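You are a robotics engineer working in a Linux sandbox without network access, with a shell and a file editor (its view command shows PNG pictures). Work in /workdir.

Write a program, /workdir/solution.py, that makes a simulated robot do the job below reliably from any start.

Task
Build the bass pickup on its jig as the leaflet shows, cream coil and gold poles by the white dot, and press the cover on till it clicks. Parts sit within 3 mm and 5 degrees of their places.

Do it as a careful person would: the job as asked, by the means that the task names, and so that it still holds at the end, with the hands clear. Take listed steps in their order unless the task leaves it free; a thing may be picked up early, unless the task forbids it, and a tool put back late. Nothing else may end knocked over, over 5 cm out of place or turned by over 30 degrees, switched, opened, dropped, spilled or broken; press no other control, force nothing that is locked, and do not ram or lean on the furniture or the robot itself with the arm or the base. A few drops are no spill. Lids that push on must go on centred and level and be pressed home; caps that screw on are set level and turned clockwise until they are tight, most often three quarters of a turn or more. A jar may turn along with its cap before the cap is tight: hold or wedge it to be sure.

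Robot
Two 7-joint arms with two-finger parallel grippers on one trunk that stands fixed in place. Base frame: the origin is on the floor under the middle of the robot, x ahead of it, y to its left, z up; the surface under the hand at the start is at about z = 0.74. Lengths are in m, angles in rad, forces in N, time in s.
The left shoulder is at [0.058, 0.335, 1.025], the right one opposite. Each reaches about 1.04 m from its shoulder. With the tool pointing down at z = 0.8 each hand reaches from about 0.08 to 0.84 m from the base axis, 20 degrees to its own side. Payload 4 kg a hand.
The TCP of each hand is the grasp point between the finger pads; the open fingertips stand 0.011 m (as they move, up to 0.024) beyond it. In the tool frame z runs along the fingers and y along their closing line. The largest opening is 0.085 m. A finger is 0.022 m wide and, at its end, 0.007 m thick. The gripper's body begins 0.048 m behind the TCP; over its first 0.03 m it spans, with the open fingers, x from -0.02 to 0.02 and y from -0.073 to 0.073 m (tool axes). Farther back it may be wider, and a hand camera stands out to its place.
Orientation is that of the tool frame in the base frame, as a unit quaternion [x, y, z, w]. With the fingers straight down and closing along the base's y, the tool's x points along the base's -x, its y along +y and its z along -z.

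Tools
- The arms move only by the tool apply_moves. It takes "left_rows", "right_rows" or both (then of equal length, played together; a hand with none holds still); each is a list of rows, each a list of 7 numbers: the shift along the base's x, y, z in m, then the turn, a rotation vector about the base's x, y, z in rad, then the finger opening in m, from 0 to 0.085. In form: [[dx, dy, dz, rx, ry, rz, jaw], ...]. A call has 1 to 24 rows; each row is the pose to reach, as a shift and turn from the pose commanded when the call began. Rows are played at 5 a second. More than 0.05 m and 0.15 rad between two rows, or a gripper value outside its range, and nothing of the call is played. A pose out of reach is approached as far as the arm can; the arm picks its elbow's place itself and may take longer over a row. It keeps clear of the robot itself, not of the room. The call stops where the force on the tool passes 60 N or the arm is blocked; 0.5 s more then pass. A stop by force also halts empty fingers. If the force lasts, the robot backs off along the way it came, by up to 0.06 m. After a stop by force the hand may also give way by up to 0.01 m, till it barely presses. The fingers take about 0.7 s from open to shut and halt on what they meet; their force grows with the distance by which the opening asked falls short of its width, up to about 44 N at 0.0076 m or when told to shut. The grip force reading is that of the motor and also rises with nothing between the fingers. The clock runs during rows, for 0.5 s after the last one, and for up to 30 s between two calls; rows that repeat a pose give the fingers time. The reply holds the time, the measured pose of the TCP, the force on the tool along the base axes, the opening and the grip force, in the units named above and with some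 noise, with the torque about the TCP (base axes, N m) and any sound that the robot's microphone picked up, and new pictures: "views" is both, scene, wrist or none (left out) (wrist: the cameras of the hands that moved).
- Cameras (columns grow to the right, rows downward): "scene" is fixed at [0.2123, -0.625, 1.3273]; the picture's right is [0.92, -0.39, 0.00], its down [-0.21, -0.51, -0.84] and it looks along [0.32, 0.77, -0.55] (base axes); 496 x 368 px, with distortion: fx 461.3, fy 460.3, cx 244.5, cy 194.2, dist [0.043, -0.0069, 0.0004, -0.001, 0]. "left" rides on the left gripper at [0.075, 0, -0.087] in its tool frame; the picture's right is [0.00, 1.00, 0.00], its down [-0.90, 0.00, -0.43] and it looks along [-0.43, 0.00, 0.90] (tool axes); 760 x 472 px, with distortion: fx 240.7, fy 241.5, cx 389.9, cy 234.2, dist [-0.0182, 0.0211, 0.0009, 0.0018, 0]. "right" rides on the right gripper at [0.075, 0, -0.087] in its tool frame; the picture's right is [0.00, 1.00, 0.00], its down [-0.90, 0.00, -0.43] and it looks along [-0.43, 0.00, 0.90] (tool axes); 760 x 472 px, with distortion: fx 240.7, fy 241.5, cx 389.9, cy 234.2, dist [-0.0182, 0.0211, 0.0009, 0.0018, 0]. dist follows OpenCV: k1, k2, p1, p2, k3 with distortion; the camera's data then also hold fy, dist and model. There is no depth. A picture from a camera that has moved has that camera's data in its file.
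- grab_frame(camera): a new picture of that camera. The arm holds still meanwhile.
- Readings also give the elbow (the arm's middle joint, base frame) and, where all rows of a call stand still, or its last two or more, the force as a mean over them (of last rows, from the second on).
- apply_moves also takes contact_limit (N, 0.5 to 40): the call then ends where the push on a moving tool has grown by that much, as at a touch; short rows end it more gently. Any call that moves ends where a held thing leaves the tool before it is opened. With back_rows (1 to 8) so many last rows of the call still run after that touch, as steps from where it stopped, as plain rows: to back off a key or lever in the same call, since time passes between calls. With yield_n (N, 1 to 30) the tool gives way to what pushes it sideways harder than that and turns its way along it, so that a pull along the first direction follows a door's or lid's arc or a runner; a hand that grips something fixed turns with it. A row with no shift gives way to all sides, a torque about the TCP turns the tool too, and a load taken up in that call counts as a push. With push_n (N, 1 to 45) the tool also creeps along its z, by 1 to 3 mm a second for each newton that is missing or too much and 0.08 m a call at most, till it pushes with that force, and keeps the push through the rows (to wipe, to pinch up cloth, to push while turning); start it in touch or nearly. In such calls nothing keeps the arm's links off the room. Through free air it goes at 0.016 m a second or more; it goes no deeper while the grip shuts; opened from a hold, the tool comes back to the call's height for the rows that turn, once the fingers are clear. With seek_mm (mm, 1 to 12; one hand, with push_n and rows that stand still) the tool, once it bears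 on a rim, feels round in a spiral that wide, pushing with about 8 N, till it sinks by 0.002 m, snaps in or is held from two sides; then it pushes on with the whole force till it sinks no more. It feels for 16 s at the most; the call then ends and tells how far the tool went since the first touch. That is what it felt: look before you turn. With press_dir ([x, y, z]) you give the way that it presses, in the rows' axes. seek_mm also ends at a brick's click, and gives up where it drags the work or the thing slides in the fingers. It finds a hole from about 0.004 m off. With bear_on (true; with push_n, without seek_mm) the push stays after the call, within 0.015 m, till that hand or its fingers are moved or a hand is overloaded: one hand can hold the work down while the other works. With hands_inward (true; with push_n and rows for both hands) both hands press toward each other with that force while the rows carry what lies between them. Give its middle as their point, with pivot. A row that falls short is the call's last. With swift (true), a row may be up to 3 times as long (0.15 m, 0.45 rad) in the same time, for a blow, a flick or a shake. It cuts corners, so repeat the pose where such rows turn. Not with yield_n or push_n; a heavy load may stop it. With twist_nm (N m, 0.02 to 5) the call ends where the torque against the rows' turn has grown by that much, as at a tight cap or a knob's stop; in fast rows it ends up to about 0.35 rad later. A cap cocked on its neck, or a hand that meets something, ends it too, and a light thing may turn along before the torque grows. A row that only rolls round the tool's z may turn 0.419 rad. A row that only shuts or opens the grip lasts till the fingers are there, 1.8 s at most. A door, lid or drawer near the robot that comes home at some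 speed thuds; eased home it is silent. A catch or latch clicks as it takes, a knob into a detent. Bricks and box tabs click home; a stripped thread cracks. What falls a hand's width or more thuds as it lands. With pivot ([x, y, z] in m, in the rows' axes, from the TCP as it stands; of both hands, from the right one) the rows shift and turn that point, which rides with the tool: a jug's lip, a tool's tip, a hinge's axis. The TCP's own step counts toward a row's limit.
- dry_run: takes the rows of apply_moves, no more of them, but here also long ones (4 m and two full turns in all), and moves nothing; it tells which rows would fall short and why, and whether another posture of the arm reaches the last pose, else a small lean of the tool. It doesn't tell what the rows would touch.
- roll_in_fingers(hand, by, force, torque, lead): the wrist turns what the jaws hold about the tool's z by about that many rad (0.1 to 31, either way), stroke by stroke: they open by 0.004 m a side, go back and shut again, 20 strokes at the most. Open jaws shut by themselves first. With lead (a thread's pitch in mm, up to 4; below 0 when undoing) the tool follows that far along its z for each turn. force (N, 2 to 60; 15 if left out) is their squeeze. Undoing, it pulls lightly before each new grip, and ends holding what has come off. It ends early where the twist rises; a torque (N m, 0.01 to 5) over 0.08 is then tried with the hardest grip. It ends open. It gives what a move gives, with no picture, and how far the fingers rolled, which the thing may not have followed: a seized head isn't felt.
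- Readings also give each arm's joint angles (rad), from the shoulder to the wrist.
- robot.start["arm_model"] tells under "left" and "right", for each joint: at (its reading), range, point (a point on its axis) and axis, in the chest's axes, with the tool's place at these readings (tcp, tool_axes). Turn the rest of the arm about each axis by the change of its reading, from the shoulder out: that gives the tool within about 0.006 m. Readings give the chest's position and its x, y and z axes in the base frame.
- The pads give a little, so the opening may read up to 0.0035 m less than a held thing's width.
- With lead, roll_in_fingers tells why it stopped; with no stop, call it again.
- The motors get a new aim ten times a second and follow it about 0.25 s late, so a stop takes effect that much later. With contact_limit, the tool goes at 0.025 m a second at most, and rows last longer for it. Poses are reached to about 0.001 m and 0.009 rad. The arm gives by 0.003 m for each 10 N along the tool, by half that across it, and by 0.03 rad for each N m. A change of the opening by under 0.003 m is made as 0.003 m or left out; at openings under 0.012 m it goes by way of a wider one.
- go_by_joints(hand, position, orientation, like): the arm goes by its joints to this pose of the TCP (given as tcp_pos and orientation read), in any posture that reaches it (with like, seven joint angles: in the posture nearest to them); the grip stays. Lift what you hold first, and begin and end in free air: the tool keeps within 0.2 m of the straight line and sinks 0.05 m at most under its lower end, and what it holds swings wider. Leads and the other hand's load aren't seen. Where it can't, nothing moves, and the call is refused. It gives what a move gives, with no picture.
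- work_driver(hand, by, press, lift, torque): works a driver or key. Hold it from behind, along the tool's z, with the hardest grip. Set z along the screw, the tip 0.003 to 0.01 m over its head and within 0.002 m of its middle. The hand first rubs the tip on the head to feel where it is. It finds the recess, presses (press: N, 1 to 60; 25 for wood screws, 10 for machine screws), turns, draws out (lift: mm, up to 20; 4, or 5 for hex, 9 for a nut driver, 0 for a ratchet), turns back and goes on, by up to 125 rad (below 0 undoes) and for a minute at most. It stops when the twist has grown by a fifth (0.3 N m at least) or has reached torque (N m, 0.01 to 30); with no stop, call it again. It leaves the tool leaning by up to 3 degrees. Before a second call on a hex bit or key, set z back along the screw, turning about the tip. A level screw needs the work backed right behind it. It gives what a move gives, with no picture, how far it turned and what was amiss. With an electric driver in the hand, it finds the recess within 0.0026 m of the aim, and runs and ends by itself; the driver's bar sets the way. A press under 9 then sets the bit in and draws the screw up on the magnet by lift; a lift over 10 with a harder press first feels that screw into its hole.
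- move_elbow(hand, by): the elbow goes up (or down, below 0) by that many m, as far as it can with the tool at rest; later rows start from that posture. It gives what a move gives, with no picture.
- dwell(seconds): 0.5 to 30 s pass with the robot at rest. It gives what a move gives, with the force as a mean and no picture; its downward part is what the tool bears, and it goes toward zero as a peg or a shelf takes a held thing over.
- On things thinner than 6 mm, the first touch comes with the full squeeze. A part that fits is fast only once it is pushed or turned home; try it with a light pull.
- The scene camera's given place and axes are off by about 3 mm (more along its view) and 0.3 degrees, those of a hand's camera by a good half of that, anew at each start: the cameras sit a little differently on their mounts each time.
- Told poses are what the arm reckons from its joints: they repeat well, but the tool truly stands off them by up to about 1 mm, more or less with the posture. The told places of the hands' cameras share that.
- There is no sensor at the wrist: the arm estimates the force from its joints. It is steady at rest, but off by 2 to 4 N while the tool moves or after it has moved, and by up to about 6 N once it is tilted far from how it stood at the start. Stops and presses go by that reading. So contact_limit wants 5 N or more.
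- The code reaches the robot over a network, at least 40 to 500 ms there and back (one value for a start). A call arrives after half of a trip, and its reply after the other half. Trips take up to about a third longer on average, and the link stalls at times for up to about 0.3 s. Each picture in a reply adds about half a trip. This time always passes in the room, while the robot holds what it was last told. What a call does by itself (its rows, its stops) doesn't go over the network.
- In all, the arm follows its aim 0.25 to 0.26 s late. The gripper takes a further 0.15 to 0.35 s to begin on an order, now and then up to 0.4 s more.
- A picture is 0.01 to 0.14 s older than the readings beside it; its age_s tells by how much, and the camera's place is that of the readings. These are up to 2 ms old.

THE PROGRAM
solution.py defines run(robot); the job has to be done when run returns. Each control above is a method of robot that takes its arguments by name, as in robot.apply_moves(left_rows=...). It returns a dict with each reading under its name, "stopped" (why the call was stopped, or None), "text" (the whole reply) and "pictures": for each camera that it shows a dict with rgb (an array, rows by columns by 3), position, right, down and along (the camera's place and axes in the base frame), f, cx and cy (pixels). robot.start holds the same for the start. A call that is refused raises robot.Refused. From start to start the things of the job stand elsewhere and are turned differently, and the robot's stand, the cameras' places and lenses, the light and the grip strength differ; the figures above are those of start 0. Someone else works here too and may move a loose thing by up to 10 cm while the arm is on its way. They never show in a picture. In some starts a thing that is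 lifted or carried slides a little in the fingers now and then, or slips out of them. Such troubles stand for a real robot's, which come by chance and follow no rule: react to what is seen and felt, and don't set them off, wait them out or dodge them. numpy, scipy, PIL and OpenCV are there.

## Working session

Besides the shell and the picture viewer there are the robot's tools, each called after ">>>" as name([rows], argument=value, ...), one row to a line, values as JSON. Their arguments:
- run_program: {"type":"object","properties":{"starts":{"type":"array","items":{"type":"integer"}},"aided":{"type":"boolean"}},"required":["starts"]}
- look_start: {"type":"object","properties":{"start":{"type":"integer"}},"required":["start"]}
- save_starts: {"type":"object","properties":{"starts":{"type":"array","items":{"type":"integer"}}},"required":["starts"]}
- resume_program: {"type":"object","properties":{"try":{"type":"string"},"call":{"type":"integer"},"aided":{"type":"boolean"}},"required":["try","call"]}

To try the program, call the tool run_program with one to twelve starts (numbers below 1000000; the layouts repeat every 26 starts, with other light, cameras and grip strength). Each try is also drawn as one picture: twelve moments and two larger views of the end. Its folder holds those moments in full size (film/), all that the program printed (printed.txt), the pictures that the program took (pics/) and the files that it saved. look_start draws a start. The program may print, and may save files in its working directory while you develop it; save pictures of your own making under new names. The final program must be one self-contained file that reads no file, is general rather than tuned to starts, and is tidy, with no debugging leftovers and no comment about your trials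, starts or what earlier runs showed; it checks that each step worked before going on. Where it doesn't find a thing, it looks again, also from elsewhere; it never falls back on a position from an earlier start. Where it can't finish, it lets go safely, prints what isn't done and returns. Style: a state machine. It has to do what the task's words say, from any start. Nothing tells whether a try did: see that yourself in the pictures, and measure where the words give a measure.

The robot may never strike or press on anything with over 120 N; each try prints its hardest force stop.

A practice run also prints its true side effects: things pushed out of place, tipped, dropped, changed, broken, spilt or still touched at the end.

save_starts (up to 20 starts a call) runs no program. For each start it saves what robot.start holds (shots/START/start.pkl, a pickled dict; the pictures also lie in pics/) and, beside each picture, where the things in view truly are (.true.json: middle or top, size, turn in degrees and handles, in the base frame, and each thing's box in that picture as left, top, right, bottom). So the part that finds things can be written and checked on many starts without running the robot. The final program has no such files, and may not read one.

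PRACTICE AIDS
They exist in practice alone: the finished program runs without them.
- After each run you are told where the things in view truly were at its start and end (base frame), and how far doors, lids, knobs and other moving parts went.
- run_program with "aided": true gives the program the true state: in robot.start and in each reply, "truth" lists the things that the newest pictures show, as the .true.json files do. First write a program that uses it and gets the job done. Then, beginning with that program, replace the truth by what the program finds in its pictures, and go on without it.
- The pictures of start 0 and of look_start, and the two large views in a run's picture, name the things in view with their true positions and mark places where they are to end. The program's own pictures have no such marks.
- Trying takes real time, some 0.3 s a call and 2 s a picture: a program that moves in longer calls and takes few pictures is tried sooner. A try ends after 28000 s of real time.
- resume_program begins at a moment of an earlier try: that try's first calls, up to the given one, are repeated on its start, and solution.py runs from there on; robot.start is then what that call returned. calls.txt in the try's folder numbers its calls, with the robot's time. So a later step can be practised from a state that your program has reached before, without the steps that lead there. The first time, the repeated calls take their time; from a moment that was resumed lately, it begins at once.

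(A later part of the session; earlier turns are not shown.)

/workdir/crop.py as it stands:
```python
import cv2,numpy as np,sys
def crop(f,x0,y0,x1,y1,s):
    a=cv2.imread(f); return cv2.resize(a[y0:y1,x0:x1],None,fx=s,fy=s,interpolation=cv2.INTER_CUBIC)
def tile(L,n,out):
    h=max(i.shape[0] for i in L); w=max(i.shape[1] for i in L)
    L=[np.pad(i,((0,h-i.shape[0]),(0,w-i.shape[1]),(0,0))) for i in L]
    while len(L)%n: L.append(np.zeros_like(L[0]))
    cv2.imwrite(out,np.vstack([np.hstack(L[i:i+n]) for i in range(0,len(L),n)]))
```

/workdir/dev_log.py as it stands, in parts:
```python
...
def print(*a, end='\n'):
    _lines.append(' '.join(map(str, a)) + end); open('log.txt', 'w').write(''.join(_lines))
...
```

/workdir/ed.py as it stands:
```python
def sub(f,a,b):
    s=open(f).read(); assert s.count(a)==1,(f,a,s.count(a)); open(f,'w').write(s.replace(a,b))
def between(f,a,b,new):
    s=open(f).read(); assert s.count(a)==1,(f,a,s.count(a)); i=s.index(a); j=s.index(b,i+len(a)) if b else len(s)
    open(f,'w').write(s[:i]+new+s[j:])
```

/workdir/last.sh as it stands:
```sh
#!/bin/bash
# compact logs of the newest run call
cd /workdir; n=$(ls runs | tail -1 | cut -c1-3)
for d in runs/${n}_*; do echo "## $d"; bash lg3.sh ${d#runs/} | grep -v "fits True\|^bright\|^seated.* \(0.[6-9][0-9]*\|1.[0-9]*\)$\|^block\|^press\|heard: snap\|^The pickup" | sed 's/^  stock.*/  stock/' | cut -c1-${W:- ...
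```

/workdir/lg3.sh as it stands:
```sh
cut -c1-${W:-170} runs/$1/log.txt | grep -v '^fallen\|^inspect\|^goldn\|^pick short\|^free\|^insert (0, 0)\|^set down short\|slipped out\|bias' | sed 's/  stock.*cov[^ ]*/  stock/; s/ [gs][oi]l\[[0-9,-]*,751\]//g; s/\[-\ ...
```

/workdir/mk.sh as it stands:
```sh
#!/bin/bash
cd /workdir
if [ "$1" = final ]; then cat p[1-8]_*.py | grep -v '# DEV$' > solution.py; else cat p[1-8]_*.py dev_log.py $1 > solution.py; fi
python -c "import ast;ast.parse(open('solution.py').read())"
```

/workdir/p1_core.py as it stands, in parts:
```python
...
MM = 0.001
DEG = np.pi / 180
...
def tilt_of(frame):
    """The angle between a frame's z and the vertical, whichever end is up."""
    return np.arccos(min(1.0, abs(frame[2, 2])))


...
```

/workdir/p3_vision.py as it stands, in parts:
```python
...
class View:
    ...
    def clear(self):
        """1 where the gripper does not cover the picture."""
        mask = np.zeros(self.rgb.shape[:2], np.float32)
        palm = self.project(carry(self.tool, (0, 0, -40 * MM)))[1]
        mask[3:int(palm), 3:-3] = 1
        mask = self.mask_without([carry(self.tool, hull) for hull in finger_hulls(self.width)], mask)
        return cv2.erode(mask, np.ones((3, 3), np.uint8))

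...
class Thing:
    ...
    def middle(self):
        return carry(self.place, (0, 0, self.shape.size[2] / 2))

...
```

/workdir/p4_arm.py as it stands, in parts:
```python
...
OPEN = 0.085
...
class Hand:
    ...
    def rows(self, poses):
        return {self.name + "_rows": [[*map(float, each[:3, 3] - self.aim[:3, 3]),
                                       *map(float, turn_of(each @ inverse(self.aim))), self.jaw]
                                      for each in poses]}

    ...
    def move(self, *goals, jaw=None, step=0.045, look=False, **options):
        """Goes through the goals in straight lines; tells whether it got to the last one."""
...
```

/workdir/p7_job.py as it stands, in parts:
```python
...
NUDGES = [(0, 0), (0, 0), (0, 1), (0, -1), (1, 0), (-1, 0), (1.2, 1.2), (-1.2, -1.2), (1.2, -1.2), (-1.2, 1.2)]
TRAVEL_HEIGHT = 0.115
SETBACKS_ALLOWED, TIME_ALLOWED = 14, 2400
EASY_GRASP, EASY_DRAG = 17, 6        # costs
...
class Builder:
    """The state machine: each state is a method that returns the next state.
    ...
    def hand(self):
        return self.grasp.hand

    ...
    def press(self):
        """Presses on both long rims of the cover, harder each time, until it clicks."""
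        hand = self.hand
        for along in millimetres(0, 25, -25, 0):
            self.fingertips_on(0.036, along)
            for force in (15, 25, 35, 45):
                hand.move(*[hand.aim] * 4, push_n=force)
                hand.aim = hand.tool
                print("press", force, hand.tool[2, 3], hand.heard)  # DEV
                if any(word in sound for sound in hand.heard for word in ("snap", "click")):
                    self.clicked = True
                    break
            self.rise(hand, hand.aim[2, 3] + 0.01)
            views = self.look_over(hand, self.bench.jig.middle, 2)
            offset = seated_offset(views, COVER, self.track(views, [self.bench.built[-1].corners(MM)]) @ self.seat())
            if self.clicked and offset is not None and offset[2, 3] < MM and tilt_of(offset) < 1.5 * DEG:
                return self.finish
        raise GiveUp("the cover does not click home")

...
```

>>> run_program(starts=[52,53,60,67,69,71,72,76])

```text
start 52: the program ran to its end; ended at 478 s after 215 calls; force stops 0; side effects: none; picture: runs/031_start52/film.png
truly, at the start (base frame, m): brass base plate middle [0.43, 0.239, 0.749], turned 160.0 degrees; ferrite bar middle [0.404, 0.071, 0.743], turned 92.0 degrees; cream coil middle [0.607, 0.268, 0.746], turned 177.0 degrees; black coil middle [0.713, 0.117, 0.746], turned 52.0 degrees; gold pole piece middle [0.686, -0.167, 0.751], turned -69.0 degrees; gold pole piece middle [0.398, -0.053, 0.751], turned 13.0 degrees; gold pole piece middle [0.526, 0.172, 0.751], turned -147.0 degrees; gold pole piece middle [0.492, 0.006, 0.751], turned -131.0 degrees; silver pole piece middle [0.645, 0.078, 0.751], turned -160.0 degrees; silver pole piece middle [0.52, -0.201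, 0.751], turned -104.0 degrees; silver pole piece middle [0.47, -0.202, 0.751], turned 155.0 degrees; silver pole piece middle [0.464, 0.068, 0.751], turned 156.0 degrees; pickup cover middle [0.71, -0.057, 0.751], turned 178.0 degrees; pole holder middle [0.573, -0.13, 0.747], turned 0.0 degrees; switch tip middle [0.521, -0.499, 0.806], turned -90.0 degrees; pickup leaflet middle [0.883, 0.023, 0.873], turned -90.0 degrees
truly, at the end (base frame, m): brass base plate middle [0.589, 0.035, 0.769], turned 90.0 degrees; cream coil middle [0.578, 0.035, 0.774], turned 90.0 degrees; black coil middle [0.6, 0.035, 0.774], turned 90.0 degrees; gold pole piece middle [0.577, 0.064, 0.773], turned -43.0 degrees; gold pole piece middle [0.578, 0.007, 0.773], turned -11.0 degrees; gold pole piece middle [0.578, 0.025, 0.773], turned -172.0 degrees; gold pole piece middle [0.578, 0.045, 0.773], turned -142.0 degrees; silver pole piece middle [0.6, 0.064, 0.773], turned 97.0 degrees; silver pole piece middle [0.6, 0.045, 0.773], turned -89.0 degrees; silver pole piece middle [0.6, 0.007, 0.773], turned 157.0 degrees; silver pole piece middle [0.6, 0.026, 0.773], turned 167.0 degrees; switch tip middle [0.521, -0.499, 0.806], turned -90.0 degrees; knurled nut middle [0.521, -0.499, 0.791], turned -90.0 degrees; black knob middle [0.528, -0.549, 0.805], turned -90.0 degrees; new panel middle [0.529, -0.555, 0.784], turned -82.0 degrees; black knob middle [0.537, -0.608, 0.805], turned -90.0 degrees
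The pickup is built and its cover has clicked home. | MB 428 | setbacks: 1

start 53: the program ran to its end; ended at 575 s after 246 calls; force stops 0; side effects: none; picture: runs/031_start53/film.png
truly, at the start (base frame, m): brass base plate middle [0.469, 0.155, 0.749], turned -113.0 degrees; ferrite bar middle [0.598, -0.01, 0.743], turned -6.0 degrees; cream coil middle [0.596, 0.274, 0.746], turned -118.0 degrees; black coil middle [0.719, 0.192, 0.746], turned 154.0 degrees; gold pole piece middle [0.726, -0.019, 0.751], turned 32.0 degrees; gold pole piece middle [0.582, 0.018, 0.751], turned 68.0 degrees; gold pole piece middle [0.494, -0.033, 0.751], turned 32.0 degrees; gold pole piece middle [0.447, -0.062, 0.751], turned 63.0 degrees; silver pole piece middle [0.523, 0.039, 0.751], turned 100.0 degrees; silver pole piece middle [0.557, 0.088, 0.751], turned -9.0 degrees; silver pole piece middle [0.535, -0.118, 0.751], turned -66.0 degrees; silver pole piece middle [0.627, -0.001, 0.756], turned 74.0 degrees; pickup cover middle [0.773, -0.158, 0.751], turned 10.0 degrees; pole holder middle [0.623, -0.08, 0.747], turned 0.0 degrees; switch tip middle [0.571, -0.449, 0.806], turned -90.0 degrees; knurled nut middle [0.571, -0.449, 0.791], turned -90.0 degrees
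truly, at the end (base frame, m): brass base plate middle [0.639, 0.085, 0.769], turned -90.0 degrees; cream coil middle [0.627, 0.086, 0.774], turned -90.0 degrees; black coil middle [0.65, 0.085, 0.774], turned 90.0 degrees; gold pole piece middle [0.628, 0.095, 0.773], turned 72.0 degrees; gold pole piece middle [0.627, 0.114, 0.773], turned 126.0 degrees; gold pole piece middle [0.627, 0.076, 0.773], turned 43.0 degrees; gold pole piece middle [0.627, 0.057, 0.773], turned 71.0 degrees; silver pole piece middle [0.65, 0.076, 0.773], turned 112.0 degrees; silver pole piece middle [0.65, 0.095, 0.773], turned -82.0 degrees; silver pole piece middle [0.65, 0.114, 0.773], turned 22.0 degrees; silver pole piece middle [0.65, 0.057, 0.773], turned 74.0 degrees; pickup cover middle [0.639, 0.085, 0.773], turned 90.0 degrees; switch tip middle [0.571, -0.449, 0.806], turned -90.0 degrees; knurled nut middle [0.571, -0.449, 0.791], turned -90.0 degrees; black knob middle [0.578, -0.499, 0.805], turned -90.0 degrees; knurled nut middle [0.578, -0.499, 0.791], turned -90.0 degrees
The pickup is built and its cover has clicked home. | MB 505 | setbacks: 0

start 60: the program ran to its end; ended at 589 s after 230 calls; force stops 0; side effects: none; picture: runs/031_start60/film.png
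truly, at the start (base frame, m): brass base plate middle [0.455, 0.304, 0.749], turned -74.0 degrees; ferrite bar middle [0.543, 0.237, 0.743], turned -100.0 degrees; cream coil middle [0.616, 0.325, 0.746], turned -92.0 degrees; black coil middle [0.701, 0.159, 0.746], turned 57.0 degrees; gold pole piece middle [0.476, 0.115, 0.751], turned 20.0 degrees; gold pole piece middle [0.32, -0.039, 0.751], turned -44.0 degrees; gold pole piece middle [0.438, -0.212, 0.751], turned 101.0 degrees; gold pole piece middle [0.553, -0.174, 0.751], turned -106.0 degrees; silver pole piece middle [0.517, 0.221, 0.745], turned 85.0 degrees; silver pole piece middle [0.429, 0.095, 0.751], turned 55.0 degrees; silver pole piece middle [0.381, 0.136, 0.751], turned -14.0 degrees; silver pole piece middle [0.731, -0.049, 0.751], turned 113.0 degrees; pickup cover middle [0.704, -0.117, 0.751], turned 89.0 degrees; pole holder middle [0.573, -0.08, 0.747], turned 0.0 degrees; pickup leaflet middle [0.876, 0.051, 0.873], turned -90.0 degrees; switch tip middle [0.521, -0.45, 0.806], turned -90.0 degrees
truly, at the end (base frame, m): brass base plate middle [0.588, 0.086, 0.769], turned -90.0 degrees; cream coil middle [0.576, 0.085, 0.774], turned -90.0 degrees; black coil middle [0.599, 0.086, 0.774], turned 90.0 degrees; gold pole piece middle [0.576, 0.076, 0.773], turned 9.0 degrees; gold pole piece middle [0.576, 0.057, 0.773], turned -17.0 degrees; gold pole piece middle [0.576, 0.095, 0.773], turned 137.0 degrees; gold pole piece middle [0.576, 0.114, 0.773], turned -93.0 degrees; silver pole piece middle [0.599, 0.095, 0.773], turned -92.0 degrees; silver pole piece middle [0.6, 0.076, 0.773], turned 45.0 degrees; silver pole piece middle [0.599, 0.057, 0.773], turned -17.0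 degrees; silver pole piece middle [0.599, 0.114, 0.773], turned 129.0 degrees; pickup cover middle [0.588, 0.086, 0.773], turned 90.0 degrees; switch tip middle [0.521, -0.45, 0.806], turned -90.0 degrees; knurled nut middle [0.521, -0.45, 0.791], turned -90.0 degrees; black knob middle [0.528, -0.499, 0.805], turned -90.0 degrees; knurled nut middle [0.528, -0.499, 0.791], turned -90.0 degrees
The pickup is built and its cover has clicked home. | MB 450 | setbacks: 2

start 67: the program ran to its end; ended at 474 s after 231 calls; force stops 0; side effects: none; picture: runs/031_start67/film.png
truly, at the start (base frame, m): brass base plate middle [0.6, 0.288, 0.749], turned -161.0 degrees; ferrite bar middle [0.765, 0.086, 0.743], turned -9.0 degrees; cream coil middle [0.723, 0.253, 0.746], turned -100.0 degrees; black coil middle [0.793, 0.347, 0.746], turned 84.0 degrees; gold pole piece middle [0.684, 0.187, 0.751], turned 84.0 degrees; gold pole piece middle [0.581, 0.056, 0.751], turned 82.0 degrees; gold pole piece middle [0.563, 0.193, 0.751], turned 14.0 degrees; gold pole piece middle [0.688, -0.17, 0.751], turned 156.0 degrees; silver pole piece middle [0.487, 0.039, 0.751], turned 66.0 degrees; silver pole piece middle [0.491, -0.026, 0.751], turned 53.0 degrees; silver pole piece middle [0.658, 0.199, 0.751], turned 84.0 degrees; silver pole piece middle [0.714, 0.183, 0.751], turned -24.0 degrees; pickup cover middle [0.767, -0.011, 0.751], turned 97.0 degrees; pole holder middle [0.623, -0.08, 0.747], turned 0.0 degrees
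truly, at the end (base frame, m): brass base plate middle [0.638, 0.085, 0.769], turned 90.0 degrees; cream coil middle [0.626, 0.085, 0.774], turned -90.0 degrees; black coil middle [0.649, 0.085, 0.774], turned 90.0 degrees; gold pole piece middle [0.626, 0.095, 0.773], turned 39.0 degrees; gold pole piece middle [0.626, 0.114, 0.773], turned -21.0 degrees; gold pole piece middle [0.627, 0.056, 0.773], turned -3.0 degrees; gold pole piece middle [0.627, 0.076, 0.773], turned 157.0 degrees; silver pole piece middle [0.649, 0.057, 0.773], turned 79.0 degrees; silver pole piece middle [0.649, 0.076, 0.773], turned 84.0 degrees; silver pole piece middle [0.649, 0.095, 0.773], turned 82.0 degrees; silver pole piece middle [0.649, 0.114, 0.773], turned -9.0 degrees; pickup cover middle [0.638, 0.085, 0.773], turned 90.0 degrees; switch tip middle [0.571, -0.45, 0.806], turned -90.0 degrees; knurled nut middle [0.571, -0.45, 0.791], turned -90.0 degrees; black knob middle [0.578, -0.499, 0.805], turned -90.0 degrees; knurled nut middle [0.578, -0.499, 0.791], turned -90.0 degrees
The pickup is built and its cover has clicked home. | MB 430 | setbacks: 0

start 69: the program ran to its end; ended at 520 s after 221 calls; force stops 0; side effects: none; picture: runs/031_start69/film.png
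truly, at the start (base frame, m): brass base plate middle [0.46, -0.134, 0.749], turned -147.0 degrees; ferrite bar middle [0.554, 0.022, 0.743], turned -171.0 degrees; cream coil middle [0.684, 0.132, 0.746], turned 52.0 degrees; black coil middle [0.777, 0.115, 0.746], turned 48.0 degrees; gold pole piece middle [0.548, -0.104, 0.751], turned -32.0 degrees; gold pole piece middle [0.558, -0.133, 0.751], turned -117.0 degrees; gold pole piece middle [0.699, -0.063, 0.751], turned 143.0 degrees; gold pole piece middle [0.495, -0.229, 0.751], turned 179.0 degrees; silver pole piece middle [0.537, 0.019, 0.757], turned 23.0 degrees; silver pole piece middle [0.775, -0.242, 0.751], turned -151.0 degrees; silver pole piece middle [0.548, -0.032, 0.751], turned 54.0 degrees; silver pole piece middle [0.499, 0.033, 0.751], turned 111.0 degrees; pickup cover middle [0.774, -0.033, 0.751], turned -100.0 degrees; pole holder middle [0.623, -0.18, 0.747], turned 0.0 degrees; switch tip middle [0.571, -0.55, 0.806], turned -90.0 degrees; knurled nut middle [0.571, -0.55, 0.791], turned -90.0 degrees
truly, at the end (base frame, m): brass base plate middle [0.639, -0.015, 0.769], turned -90.0 degrees; cream coil middle [0.627, -0.015, 0.774], turned 90.0 degrees; black coil middle [0.65, -0.015, 0.774], turned 90.0 degrees; gold pole piece middle [0.627, -0.025, 0.773], turned -37.0 degrees; gold pole piece middle [0.627, -0.006, 0.773], turned -114.0 degrees; gold pole piece middle [0.627, 0.013, 0.773], turned -138.0 degrees; gold pole piece middle [0.627, -0.043, 0.773], turned -161.0 degrees; silver pole piece middle [0.65, -0.044, 0.773], turned 18.0 degrees; silver pole piece middle [0.651, -0.024, 0.773], turned 45.0 degrees; silver pole piece middle [0.65, -0.006, 0.773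], turned 98.0 degrees; pickup cover middle [0.639, -0.015, 0.773], turned -90.0 degrees; switch tip middle [0.571, -0.55, 0.806], turned -90.0 degrees; black knob middle [0.578, -0.599, 0.805], turned -90.0 degrees; new panel middle [0.579, -0.605, 0.784], turned -82.0 degrees; black knob middle [0.587, -0.658, 0.805], turned -90.0 degrees; knurled nut middle [0.587, -0.658, 0.791], turned -90.0 degrees
The pickup is built and its cover has clicked home. | MB 441 | setbacks: 0

start 71: the program ran to its end; ended at 474 s after 206 calls; force stops 0; side effects: none; picture: runs/031_start71/film.png
truly, at the start (base frame, m): brass base plate middle [0.709, 0.029, 0.749], turned -49.0 degrees; ferrite bar middle [0.747, -0.086, 0.743], turned -114.0 degrees; cream coil middle [0.514, 0.185, 0.746], turned -69.0 degrees; black coil middle [0.643, 0.224, 0.746], turned -15.0 degrees; gold pole piece middle [0.43, -0.183, 0.751], turned 49.0 degrees; gold pole piece middle [0.473, -0.138, 0.751], turned 108.0 degrees; gold pole piece middle [0.386, -0.057, 0.751], turned -74.0 degrees; gold pole piece middle [0.588, -0.106, 0.751], turned 131.0 degrees; silver pole piece middle [0.432, 0.019, 0.751], turned 142.0 degrees; silver pole piece middle [0.424, -0.238, 0.751], turned 35.0 degrees; silver pole piece middle [0.531, -0.005, 0.751], turned 11.0 degrees; silver pole piece middle [0.662, -0.058, 0.751], turned 179.0 degrees; pickup cover middle [0.705, -0.229, 0.751], turned -69.0 degrees; pole holder middle [0.573, -0.18, 0.747], turned 0.0 degrees; switch tip middle [0.521, -0.549, 0.806], turned -90.0 degrees; knurled nut middle [0.521, -0.549, 0.791], turned -90.0 degrees
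truly, at the end (base frame, m): brass base plate middle [0.588, -0.014, 0.769], turned -90.0 degrees; cream coil middle [0.577, -0.014, 0.774], turned -90.0 degrees; black coil middle [0.6, -0.014, 0.774], turned -90.0 degrees; gold pole piece middle [0.577, -0.043, 0.773], turned 71.0 degrees; gold pole piece middle [0.577, -0.005, 0.773], turned 101.0 degrees; gold pole piece middle [0.577, -0.023, 0.773], turned -87.0 degrees; gold pole piece middle [0.577, 0.015, 0.773], turned 143.0 degrees; silver pole piece middle [0.6, -0.023, 0.773], turned 142.0 degrees; silver pole piece middle [0.6, -0.042, 0.773], turned 37.0 degrees; silver pole piece middle [0.599, 0.015, 0.773], turned -67.0 degrees; silver pole piece middle [0.599, -0.004, 0.773], turned -105.0 degrees; pickup cover middle [0.588, -0.014, 0.773], turned -90.0 degrees; knurled nut middle [0.521, -0.549, 0.791], turned -90.0 degrees; black knob middle [0.528, -0.599, 0.805], turned -90.0 degrees; knurled nut middle [0.528, -0.599, 0.791], turned -90.0 degrees; new panel middle [0.529, -0.605, 0.784], turned -82.0 degrees
The pickup is built and its cover has clicked home. | MB 432 | setbacks: 0

start 72: the program ran to its end; ended at 453 s after 193 calls; force stops 0; side effects: none; picture: runs/031_start72/film.png
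truly, at the start (base frame, m): brass base plate middle [0.546, 0.236, 0.749], turned -69.0 degrees; ferrite bar middle [0.489, 0.055, 0.743], turned 94.0 degrees; cream coil middle [0.63, 0.139, 0.746], turned -100.0 degrees; black coil middle [0.72, 0.236, 0.746], turned 15.0 degrees; gold pole piece middle [0.685, 0.006, 0.751], turned -145.0 degrees; gold pole piece middle [0.451, 0.005, 0.751], turned 72.0 degrees; gold pole piece middle [0.627, -0.125, 0.751], turned -139.0 degrees; gold pole piece middle [0.491, -0.058, 0.751], turned -33.0 degrees; silver pole piece middle [0.423, -0.044, 0.751], turned 13.0 degrees; silver pole piece middle [0.724, 0.155, 0.751], turned 96.0 degrees; silver pole piece middle [0.576, -0.253, 0.751], turned 116.0 degrees; silver pole piece middle [0.706, -0.033, 0.751], turned 76.0 degrees; pickup cover middle [0.701, -0.19, 0.751], turned 105.0 degrees; pole holder middle [0.573, -0.18, 0.747], turned 0.0 degrees
truly, at the end (base frame, m): brass base plate middle [0.589, -0.015, 0.769], turned -90.0 degrees; cream coil middle [0.577, -0.015, 0.774], turned -90.0 degrees; black coil middle [0.6, -0.015, 0.774], turned -90.0 degrees; gold pole piece middle [0.577, 0.013, 0.773], turned -134.0 degrees; gold pole piece middle [0.577, -0.024, 0.773], turned 51.0 degrees; gold pole piece middle [0.577, -0.005, 0.773], turned -131.0 degrees; gold pole piece middle [0.577, -0.044, 0.773], turned -41.0 degrees; silver pole piece middle [0.6, -0.043, 0.773], turned -8.0 degrees; silver pole piece middle [0.6, -0.005, 0.773], turned 68.0 degrees; silver pole piece middle [0.6, -0.024, 0.773], turned 139.0 degrees; silver pole piece middle [0.6, 0.014, 0.773], turned 73.0 degrees; pickup cover middle [0.589, -0.015, 0.773], turned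 90.0 degrees; black knob middle [0.528, -0.599, 0.805], turned -90.0 degrees; knurled nut middle [0.528, -0.599, 0.791], turned -90.0 degrees; new panel middle [0.529, -0.605, 0.784], turned -82.0 degrees; black knob middle [0.537, -0.658, 0.805], turned -90.0 degrees
The pickup is built and its cover has clicked home. | MB 430 | setbacks: 0

start 76: the program ran to its end; ended at 416 s after 204 calls; force stops 0; side effects: none; picture: runs/031_start76/film.png
truly, at the start (base frame, m): brass base plate middle [0.482, 0.133, 0.749], turned -83.0 degrees; ferrite bar middle [0.639, 0.128, 0.743], turned -167.0 degrees; cream coil middle [0.727, 0.064, 0.746], turned -161.0 degrees; black coil middle [0.768, -0.077, 0.746], turned -144.0 degrees; gold pole piece middle [0.523, -0.031, 0.751], turned 112.0 degrees; gold pole piece middle [0.735, -0.348, 0.751], turned -23.0 degrees; gold pole piece middle [0.54, -0.153, 0.751], turned 106.0 degrees; gold pole piece middle [0.592, 0.056, 0.751], turned 174.0 degrees; silver pole piece middle [0.485, 0.035, 0.751], turned -162.0 degrees; silver pole piece middle [0.538, 0.079, 0.751], turned -150.0 degrees; silver pole piece middle [0.697, -0.062, 0.751], turned 167.0 degrees; silver pole piece middle [0.486, -0.115, 0.751], turned -143.0 degrees; pickup cover middle [0.766, -0.188, 0.751], turned 97.0 degrees; pole holder middle [0.623, -0.23, 0.747], turned 0.0 degrees; switch tip middle [0.571, -0.599, 0.806], turned -90.0 degrees
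truly, at the end (base frame, m): brass base plate middle [0.638, -0.064, 0.769], turned -90.0 degrees; ferrite bar middle [0.639, -0.064, 0.765], turned 90.0 degrees; cream coil middle [0.627, -0.064, 0.774], turned -90.0 degrees; black coil middle [0.65, -0.064, 0.774], turned -90.0 degrees; gold pole piece middle [0.627, -0.073, 0.773], turned 96.0 degrees; gold pole piece middle [0.627, -0.054, 0.773], turned 158.0 degrees; silver pole piece middle [0.65, -0.074, 0.773], turned -170.0 degrees; silver pole piece middle [0.65, -0.055, 0.773], turned -165.0 degrees; silver pole piece middle [0.65, -0.036, 0.773], turned -109.0 degrees; silver pole piece middle [0.65, -0.093, 0.773], turned -122.0 degrees; pickup cover middle [0.638, -0.064, 0.773], turned 90.0 degrees; switch tip middle [0.571, -0.599, 0.806], turned -90.0 degrees; knurled nut middle [0.571, -0.599, 0.791], turned -90.0 degrees; black knob middle [0.578, -0.649, 0.805], turned -90.0 degrees; knurled nut middle [0.578, -0.649, 0.791], turned -90.0 degrees; new panel middle [0.579, -0.655, 0.784], turned -82.0 degrees
The pickup is built and its cover has clicked home. | MB 425 | setbacks: 1
```

```bash
cd /workdir; ./last.sh 16; ls runs/031_start52/film
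```

```text
## runs/031_start52
  stock
ferrite bar: not where it was
  stock
== [11] v77 t=382.9 silver pole [644.  78. 751.] left twist 202 lean [-8.  0.] open 24 fits False cost 14.5 [445.   6. 773.]
   ! press right False []
   ! press right False ['stopped in row 1 (right hand): the held thing left the tool; the commanded pose is now the measured one']
## runs/031_start53
  stock
== [1] v24 t=125.6 silver pole [627.  -1. 756.] left twist 112 lean [ -4. -15.] open 24 fits False cost 16.0 [470.  39. 773.]
== [1] v25 t=145.0 ferrite bar [598. -10. 743.] right twist 128 lean  open 78 fits False cost 10.8 [483. 129. 759.]
== [6] v46 t=297.4 gold pole [727. -19. 751.] right twist 159 lean [6. 6.] open 24 fits False cost 10.8 [486.  -7. 773.]
== [7] v51 t=350.6 gold pole [582.  18. 751.] left twist 41 lean [26. -0.] open 24 fits False cost 15.8 [476. -21. 771.]
== [12] v72 t=496.8 cover [ 773. -159.  751.] right twist 184 lean [16.  3.] open 57 fits False cost 17.0 [497.  69. 768.]
   ! press left False []
   ! press left False ['stopped in row 1 (left hand): the held thing left the tool; the commanded pose is now the measured one']
## runs/031_start60
  stock
== [10] v60 t=367.3 silver pole [517. 221. 745.] left twist 200 lean [55. -5.] open 24 fits False cost 9.2 [431.  33. 768.]
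silver pole: out of reach that way
== [10] v60 t=367.3 silver pole [517. 221. 745.] right twist 70 lean [35. -3.] open 24 fits False cost 9.4 [442.  21. 764.]
== [11] v65 t=428.9 silver pole [731. -49. 751.] right twist 125 lean [2. 8.] open 24 fits False cost 10.8 [449.  40. 773.]
cover: not where it was
  stock
   ! press right False []
   ! press right False ['stopped in row 1 (right hand): the held thing left the tool; the commanded pose is now the measured one']
## runs/031_start67
  stock
== [1] v24 t=120.0 ferrite bar [765.  86. 743.] left twist 191 lean [ 8. -1.] open 26 fits False cost 10.9 [507. 121. 767.]
== [3] v33 t=180.9 black coil [792. 346. 747.] left twist 83 lean [ 3. -0.] open 36 fits False cost 13.3 [490. 132. 771.]
== [12] v70 t=395.4 cover [767. -11. 751.] left twist 114 lean [  3. -26.] open 64 fits False cost 13.7 [495.  52. 767.]
insert (0, 1) 18.8 [-0.1 -0.8]
insert (0, -1) 19.3 [-0.3 -0.1]
insert (1, 0) 1.5 [0.5 0.1]
   ! press left False []
   ! press left False ['stopped in row 1 (left hand): the held thing left the tool; the commanded pose is now the measured one']
## runs/031_start69
  stock
== [1] v24 t=110.5 silver pole [537.  19. 758.] left twist 124 lean  open 24 fits False cost 9.2 [484. -20. 773.]
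== [3] v33 t=193.3 black coil [778. 115. 747.] left twist 76 lean [17. 19.] open 36 fits False cost 12.7 [402.  26. 769.]
== [12] v70 t=450.1 cover [774. -34. 751.] right twist 113 lean [ 5. 26.] open 64 fits False cost 12.8 [495. -17. 767.]
   ! press right False []
## runs/031_start71
  stock
== [1] v24 t=108.0 ferrite bar [746. -86. 744.] right twist 131 lean [3. 7.] open 26 fits False cost 10.8 [464. -56. 767.]
   ! press right False []
   ! press right False ['stopped in row 1 (right hand): the held thing left the tool; the commanded pose is now the measured one']
## runs/031_start72
  stock
   ! press right False ['stopped in row 1 (right hand): the held thing left the tool; the commanded pose is now the measured one']
## runs/031_start76
  stock
ferrite bar: stands proud
== [3] v34 t=158.5 black coil [769. -77. 747.] right twist 161 lean [13.  9.] open 36 fits False cost 11.1 [428. -48. 770.]
   ! press right False []
   ! press right False ['stopped in row 1 (right hand): the held thing left the tool; the commanded pose is now the measured one']
00_0s.png
01_25s.png
02_48s.png
03_85s.png
04_112s.png
05_141s.png
06_179s.png
07_210s.png
08_263s.png
09_332s.png
10_394s.png
11_478s.png
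```

View /workdir/runs/031_start52/film.png

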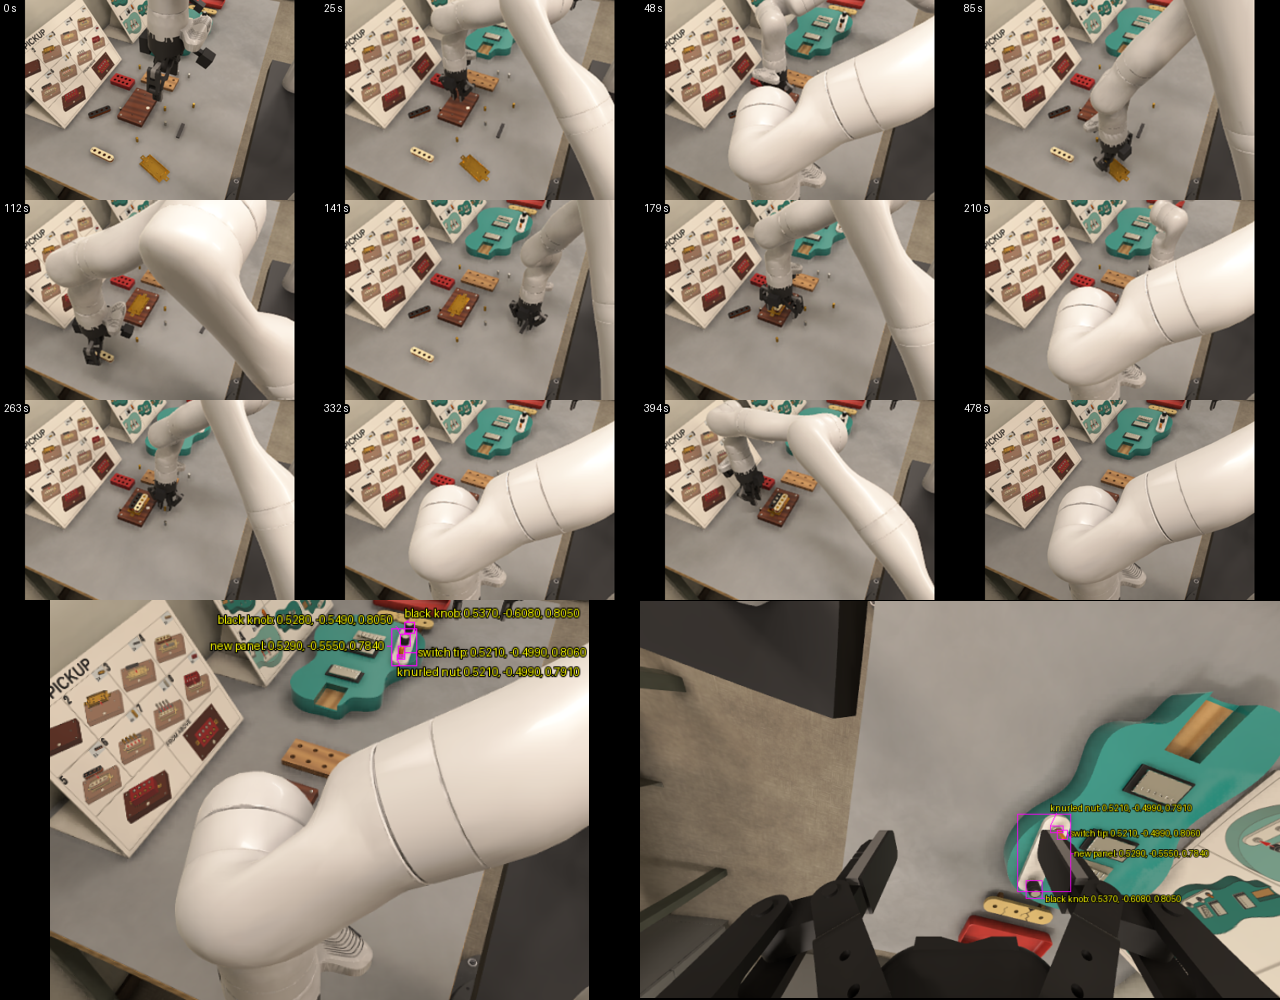

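```bash
cd /workdir && tail -8 runs/031_start52/log.txt | cut -c1-160; python dv.py 031_start52 -2,-1 2.0 "(240,110,540,350)"; grep -n -B3 -A8 "stands proud" runs/031_start76/log.txt | cut -c1-160; grep -n -A14 "\[12\].*fits True" runs/031_start67/log.txt | cut -c1-160
```

```text
seated [-0.1 -0.   1.8] [-0.2  0.3 -0.3] 0.9
press 15 0.8064 []
   ! press right True ['heard: snap']
press 25 0.806 ['snap']
   ! press right False []
   ! press right False ['stopped in row 1 (right hand): the held thing left the tool; the commanded pose is now the measured one']
seated [ 0.  -0.   0.7] [0.3 0.3 0. ] 0.91
The pickup is built and its cover has clicked home.
14-free [0.9 0.  1.5] -1.2 0.78 held [-0.1 -0.1 -0. ] [-0.  -0.  -0.3] 0.79
15-insert (0, 0) 0.8 [ 0.1 -0.4]
16-seated [-0.1  0.2  1.3] [ 0.8 -2.1  0.8] 0.81
17:ferrite bar: stands proud
18-seated [ 0.5 -0.  -0.1] [ 0.7 -0.   0.1] 0.8
19-== [2] v30 t=135.1 cream coil [728.  64. 747.] left twist 42 lean [0. 0.] open 36 fits True cost 4.3 
20-inspect [-0.6 -0.6 -0. ] 0.98
21-pick short -0.4 width 0.0221
22-free [ 0.8  0.1 -0.6] -0.4 0.97 held [ 0.2  0.1 -0. ] [-0.   0.  -0.1] 0.97
23-insert (0, 0) 0.5 [ 0.4 -0.3]
24-seated [-0.2 -0.1  0.1] [-0.2 -0.   0.1] 0.98
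25-== [3] v34 t=158.5 black coil [769. -77. 747.] right twist 161 lean [13.  9.] open 36 fits False cost 11.1 [428. -48. 770.]
89:== [12] v71 t=414.0 cover [497.  43. 751.] left twist 139 lean [-0.  0.] open 64 fits True cost 0.5 
90-inspect [ 0.1  0.2 -0. ] 0.96
91-pick short 0.0 width 0.05
92-free [0.4 0.4 0. ] -0.0 0.89 held [0.4 0.4 0. ] [-0.  -0.  -0.2] 0.89
93-insert (0, 0) 19.3 [0.7 0.1]
94-insert (0, 0) 19.4 [ 0.5 -0.1]
95-insert (0, 1) 18.8 [-0.1 -0.8]
96-insert (0, -1) 19.3 [-0.3 -0.1]
97-insert (1, 0) 1.5 [0.5 0.1]
98-seated [ 0.2 -0.3  1.9] [-0.3  0.2  0.5] 0.89
99-press 15 0.8069500000000034 []
100-   ! press left True ['heard: snap']
101-press 25 0.8062500000000034 ['snap']
102-   ! press left False []
103-   ! press left False ['stopped in row 1 (left hand): the held thing left the tool; the commanded pose is now the measured one']
```

View /workdir/v/a.png

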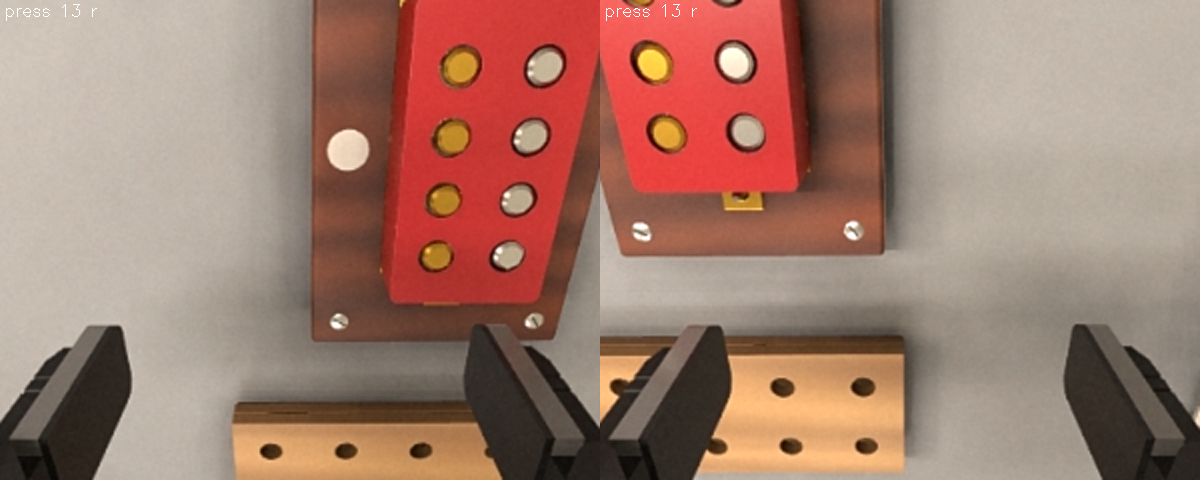

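```bash
cd /workdir && for d in runs/0{16,17,18,19,20,21,22,25,31}_*; do [ -f $d/log.txt ] && grep -q "The pickup is built" $d/log.txt && echo "$(basename $d) pre: $(grep -B1 -m1 '^press' $d/log.txt | head -1 | cut -c8-50) post: $(grep '^seated' $d/log.txt | tail -1 | cut -c8-50) n=$(grep -c '^press' $d/log.txt)"; done; grep -h "cover" lst.txt | head -2
```

```text
016_start3 pre: [0.3 0.1 1.6] [-0.2 -0.2 -0.1] 0.88 post: [0.1 0.3 0.5] [ 0.1 -0.4 -0.3] 0.87 n=2
016_start4 pre: ess right True ['heard: snap'] post: [-0.2 -0.1  0.8] [-0.1  0.1 -0.3] 0.9 n=2
016_start5 pre: [-0.1 -0.7  1.8] [-0.1  0.   0.1] 0.91 post: [-0.1 -0.4  0.6] [-0.2  0.1 -0. ] 0.9 n=2
016_start6 pre: ess right True ['heard: snap'] post: [-0.2 -0.2  0.6] [ 0.3  0.2 -0.2] 0.89 n=1
016_start7 pre: [-0.8  0.1  1.9] [-0.1  0.2  0.7] 0.89 post: [-0.4 -0.1  0.8] [ 0.  -0.1  0.4] 0.88 n=2
016_start9 pre: [-0.  -0.3  1.8] [-0.4  0.3 -0.1] 0.91 post: [-0.3 -0.7  0.5] [-0.3  0.3 -0. ] 0.9 n=2
017_start10 pre: [ 0.1 -0.   1.7] [-0.5  0.  -0.3] 0.88 post: [-0.  -0.1  0.6] [-0.1  0.3  0.1] 0.89 n=3
017_start11 pre: [-0.4 -0.1  1.7] [0.2 0.  0.1] 0.86 post: [-0.  -0.   0.8] [-0.1  0.   0.1] 0.87 n=2
017_start12 pre: [-0.2  0.4  1.7] [ 0.5 -0.1 -0.1] 0.89 post: [-0.4  0.1  0.5] [ 0.5 -0.   0.1] 0.89 n=2
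017_start13 pre: [-0.  -0.4  1.8] [0.  0.1 0.1] 0.89 post: [-0.1 -0.   0.7] [-0.1  0.4 -0.1] 0.88 n=2
017_start14 pre: [ 0.8 -0.2  0.9] [-0.6  0.4  0.1] 0.85 post: [ 0.2 -0.2  0.6] [-1.   0.5  0. ] 0.89 n=2
020_start16 pre: [ 0.1 -0.4  1.8] [-0.6 -0.1 -0.1] 0.86 post: [-0.1  0.1  0.6] [ 0.2 -0.   0.1] 0.85 n=2
022_start44 pre: [-0.4  0.3  1.6] [-0.1  0.1 -0.3] 0.9 post: [ 0.  -0.   0.8] [0.1 0.1 0.1] 0.91 n=2
022_start47 pre: [ 0.1 -0.4  1.6] [-0.3  0.5  0. ] 0.9 post: [ 0.1 -0.2  0.7] [0.1 0.4 0. ] 0.88 n=2
022_start48 pre: [ 0.1 -0.2  1.7] [-0.3  0.3 -0.4] 0.9 post: [-0.1 -0.2  0.7] [-0.6  0.3 -0.1] 0.88 n=2
022_start49 pre: [-0.5  0.4  1.5] [ 0.5  0.1 -0.2] 0.9 post: [-0.6  0.   0.6] [ 0.3  0.2 -0.1] 0.9 n=2
022_start51 pre: [ 0.5 -0.2  1.4] [-0.6 -0.1 -0.1] 0.91 post: [-0.1 -0.2  0.6] [-0.4  0.2  0.1] 0.88 n=2
025_start27 pre: [-0.2  0.2  1.6] [ 0.1 -0.1  0.1] 0.87 post: [ 0.2 -0.1  0.5] [0.1 0.1 0.1] 0.88 n=2
025_start50 pre: [ 0.3 -0.   1.9] [-0.3  0.3 -0.1] 0.91 post: [-0.  -0.1  0.7] [ 0.   0.3 -0. ] 0.89 n=2
031_start52 pre: [-0.1 -0.   1.8] [-0.2  0.3 -0.3] 0.9 post: [ 0.  -0.   0.7] [0.3 0.3 0. ] 0.91 n=2
031_start53 pre: [ 0.2 -0.3  1.5] [-0.5 -0.2  0.1] 0.89 post: [-0.1 -0.   0.5] [-0.1 -0.1  0. ] 0.88 n=2
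031_start60 pre: [ 0.5 -0.1  1.7] [0.5 0.2 0.4] 0.86 post: [ 0.1 -0.1  0.8] [-0.1  0.2  0.2] 0.87 n=2
031_start67 pre: [ 0.2 -0.3  1.9] [-0.3  0.2  0.5] 0.89 post: [-0.1 -0.2  0.8] [-0.3  0.1  0.2] 0.9 n=2
031_start69 pre: [-0.2  0.   1.7] [-0.   0.3  0. ] 0.89 post: [-0.   0.   0.7] [ 0.1  0.1 -0. ] 0.9 n=2
031_start71 pre: [ 0.5 -0.   1.8] [0.2 0.  0.1] 0.88 post: [ 0.  -0.1  0.8] [0.3 0.  0.4] 0.89 n=2
031_start72 pre: ess right True ['heard: snap'] post: [-0.3 -0.2  0.6] [-0.1  0.4  0.1] 0.88 n=1
031_start76 pre: [-0.  -0.5  1.8] [-0.2  0.1 -0.1] 0.91 post: [-0.  -0.2  0.6] [0.1 0.4 0. ] 0.89 n=2
    pickup cover [0.71, -0.058, 0.751] [0.092, 0.05, 0.021] 178.0 0 [0.74, 0.761]
    pickup cover [0.773, -0.158, 0.751] [0.092, 0.05, 0.021] 10.0 0 [0.74, 0.761]
```

```bash
cd /workdir && python - <<'E'
from ed import sub
sub('p7_job.py','''            if self.clicked and offset is not None and offset[2, 3] < MM and tilt_of(offset) < 1.5 * DEG:''',
'''            if self.clicked and offset is not None and offset[2, 3] < COVER_HOME and tilt_of(offset) < 1.5 * DEG:''')
sub('p7_job.py','''TRAVEL_HEIGHT = 0.115
''','''COVER_HOME = 1.2 * MM   # the most by which a cover that is home stands above the plate
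TRAVEL_HEIGHT = 0.115
''')
E
cat inj_drop.py; cat lg3.sh
```

```text
import os as _os
_align = Builder.align
_rng = [None]; _done = []
_STEPS = [0,1,2,3,4,9,12]
def _al(self):
    k = len(self.bench.built)
    if _rng[0] is None: _rng[0] = np.random.default_rng(int(abs(self.bench.jig.middle[1]) * 1e7 + self.hands[0].reply['time'] * 100) % 100000)
    if _done.count(k) < _STEPS.count(k):
        _done.append(k); r = _rng[0]; hand = self.hand
        goal = raised(seat_pose(hand, self.held, self.seat()), self.step.entry + 7 * MM)
        start = hand.aim; self._way = None
        mv = hand.move; got = []
        hand.move = lambda *g, **o: got.extend(g)
        self.carry_to(goal); del hand.move
        poses = hand.path(got, 0.012)
        near = [i for i, p in enumerate(poses) if self.bench.jig.distance(p[:3, 3]) < 0.012 and np.linalg.norm((p - goal)[:2, 3]) > 0.004]
        i = int(r.choice(near)) if near else len(poses) // 2
        hand.move(got[0], poses[i], step=0.03)
        print('inject drop at', np.round((poses[i] - goal)[:3, 3] / MM))
        j = hand.jaw
        hand.move(*poses[i:i + 1], jaw=hand.width + 0.012)
        hand.move(jaw=j)
    return _align(self)
Builder.align = _al
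cut -c1-${W:-170} runs/$1/log.txt | grep -v '^fallen\|^inspect\|^goldn\|^pick short\|^free\|^insert (0, 0)\|^set down short\|slipped out\|bias' | sed 's/  stock.*cov[^ ]*/  stock/; s/ [gs][oi]l\[[0-9,-]*,751\]//g; s/\[-\?0\. \+-\?0\.\]//' | uniq
```

```bash
cd /workdir && cat > inj_fly.py <<'E'

_carry = Builder.carry_to
_rng = []; _done = []
_STEPS = [0,1,1,2,3,5,10,12]
TIME_ALLOWED = 1900
def _c(self, goal, look=False):
    k = len(self.bench.built)
    if not _rng: _rng.append(np.random.default_rng(int(abs(self.bench.jig.middle[1]) * 1e7 + self.hands[0].reply['time'] * 100) % 100000))
    if _done.count(k) >= _STEPS.count(k):
        return _carry(self, goal, look)
    _done.append(k); r = _rng[0]; hand = self.hand; rows = hand.rows; first = [1]
    def _rows(poses):
        out = rows(poses)
        if first:
            first.clear(); R = out[hand.name + '_rows']
            i = int(r.integers(0, max(1, len(R) - 2)))
            print('inject drop row', i, 'of', len(R), np.round(poses[min(i + 1, len(R) - 1)][:3, 3] / MM))
            for row in R[i:i + 3]: row[6] = min(OPEN, hand.width + 0.010)
        return out
    hand.rows = _rows
    ok = _carry(self, goal, False)
    del hand.rows
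    hand.move(hand.aim, hand.aim, look=look)
    return ok
Builder.carry_to = _c
E
./mk.sh inj_fly.py
```

```text
(no output)
```

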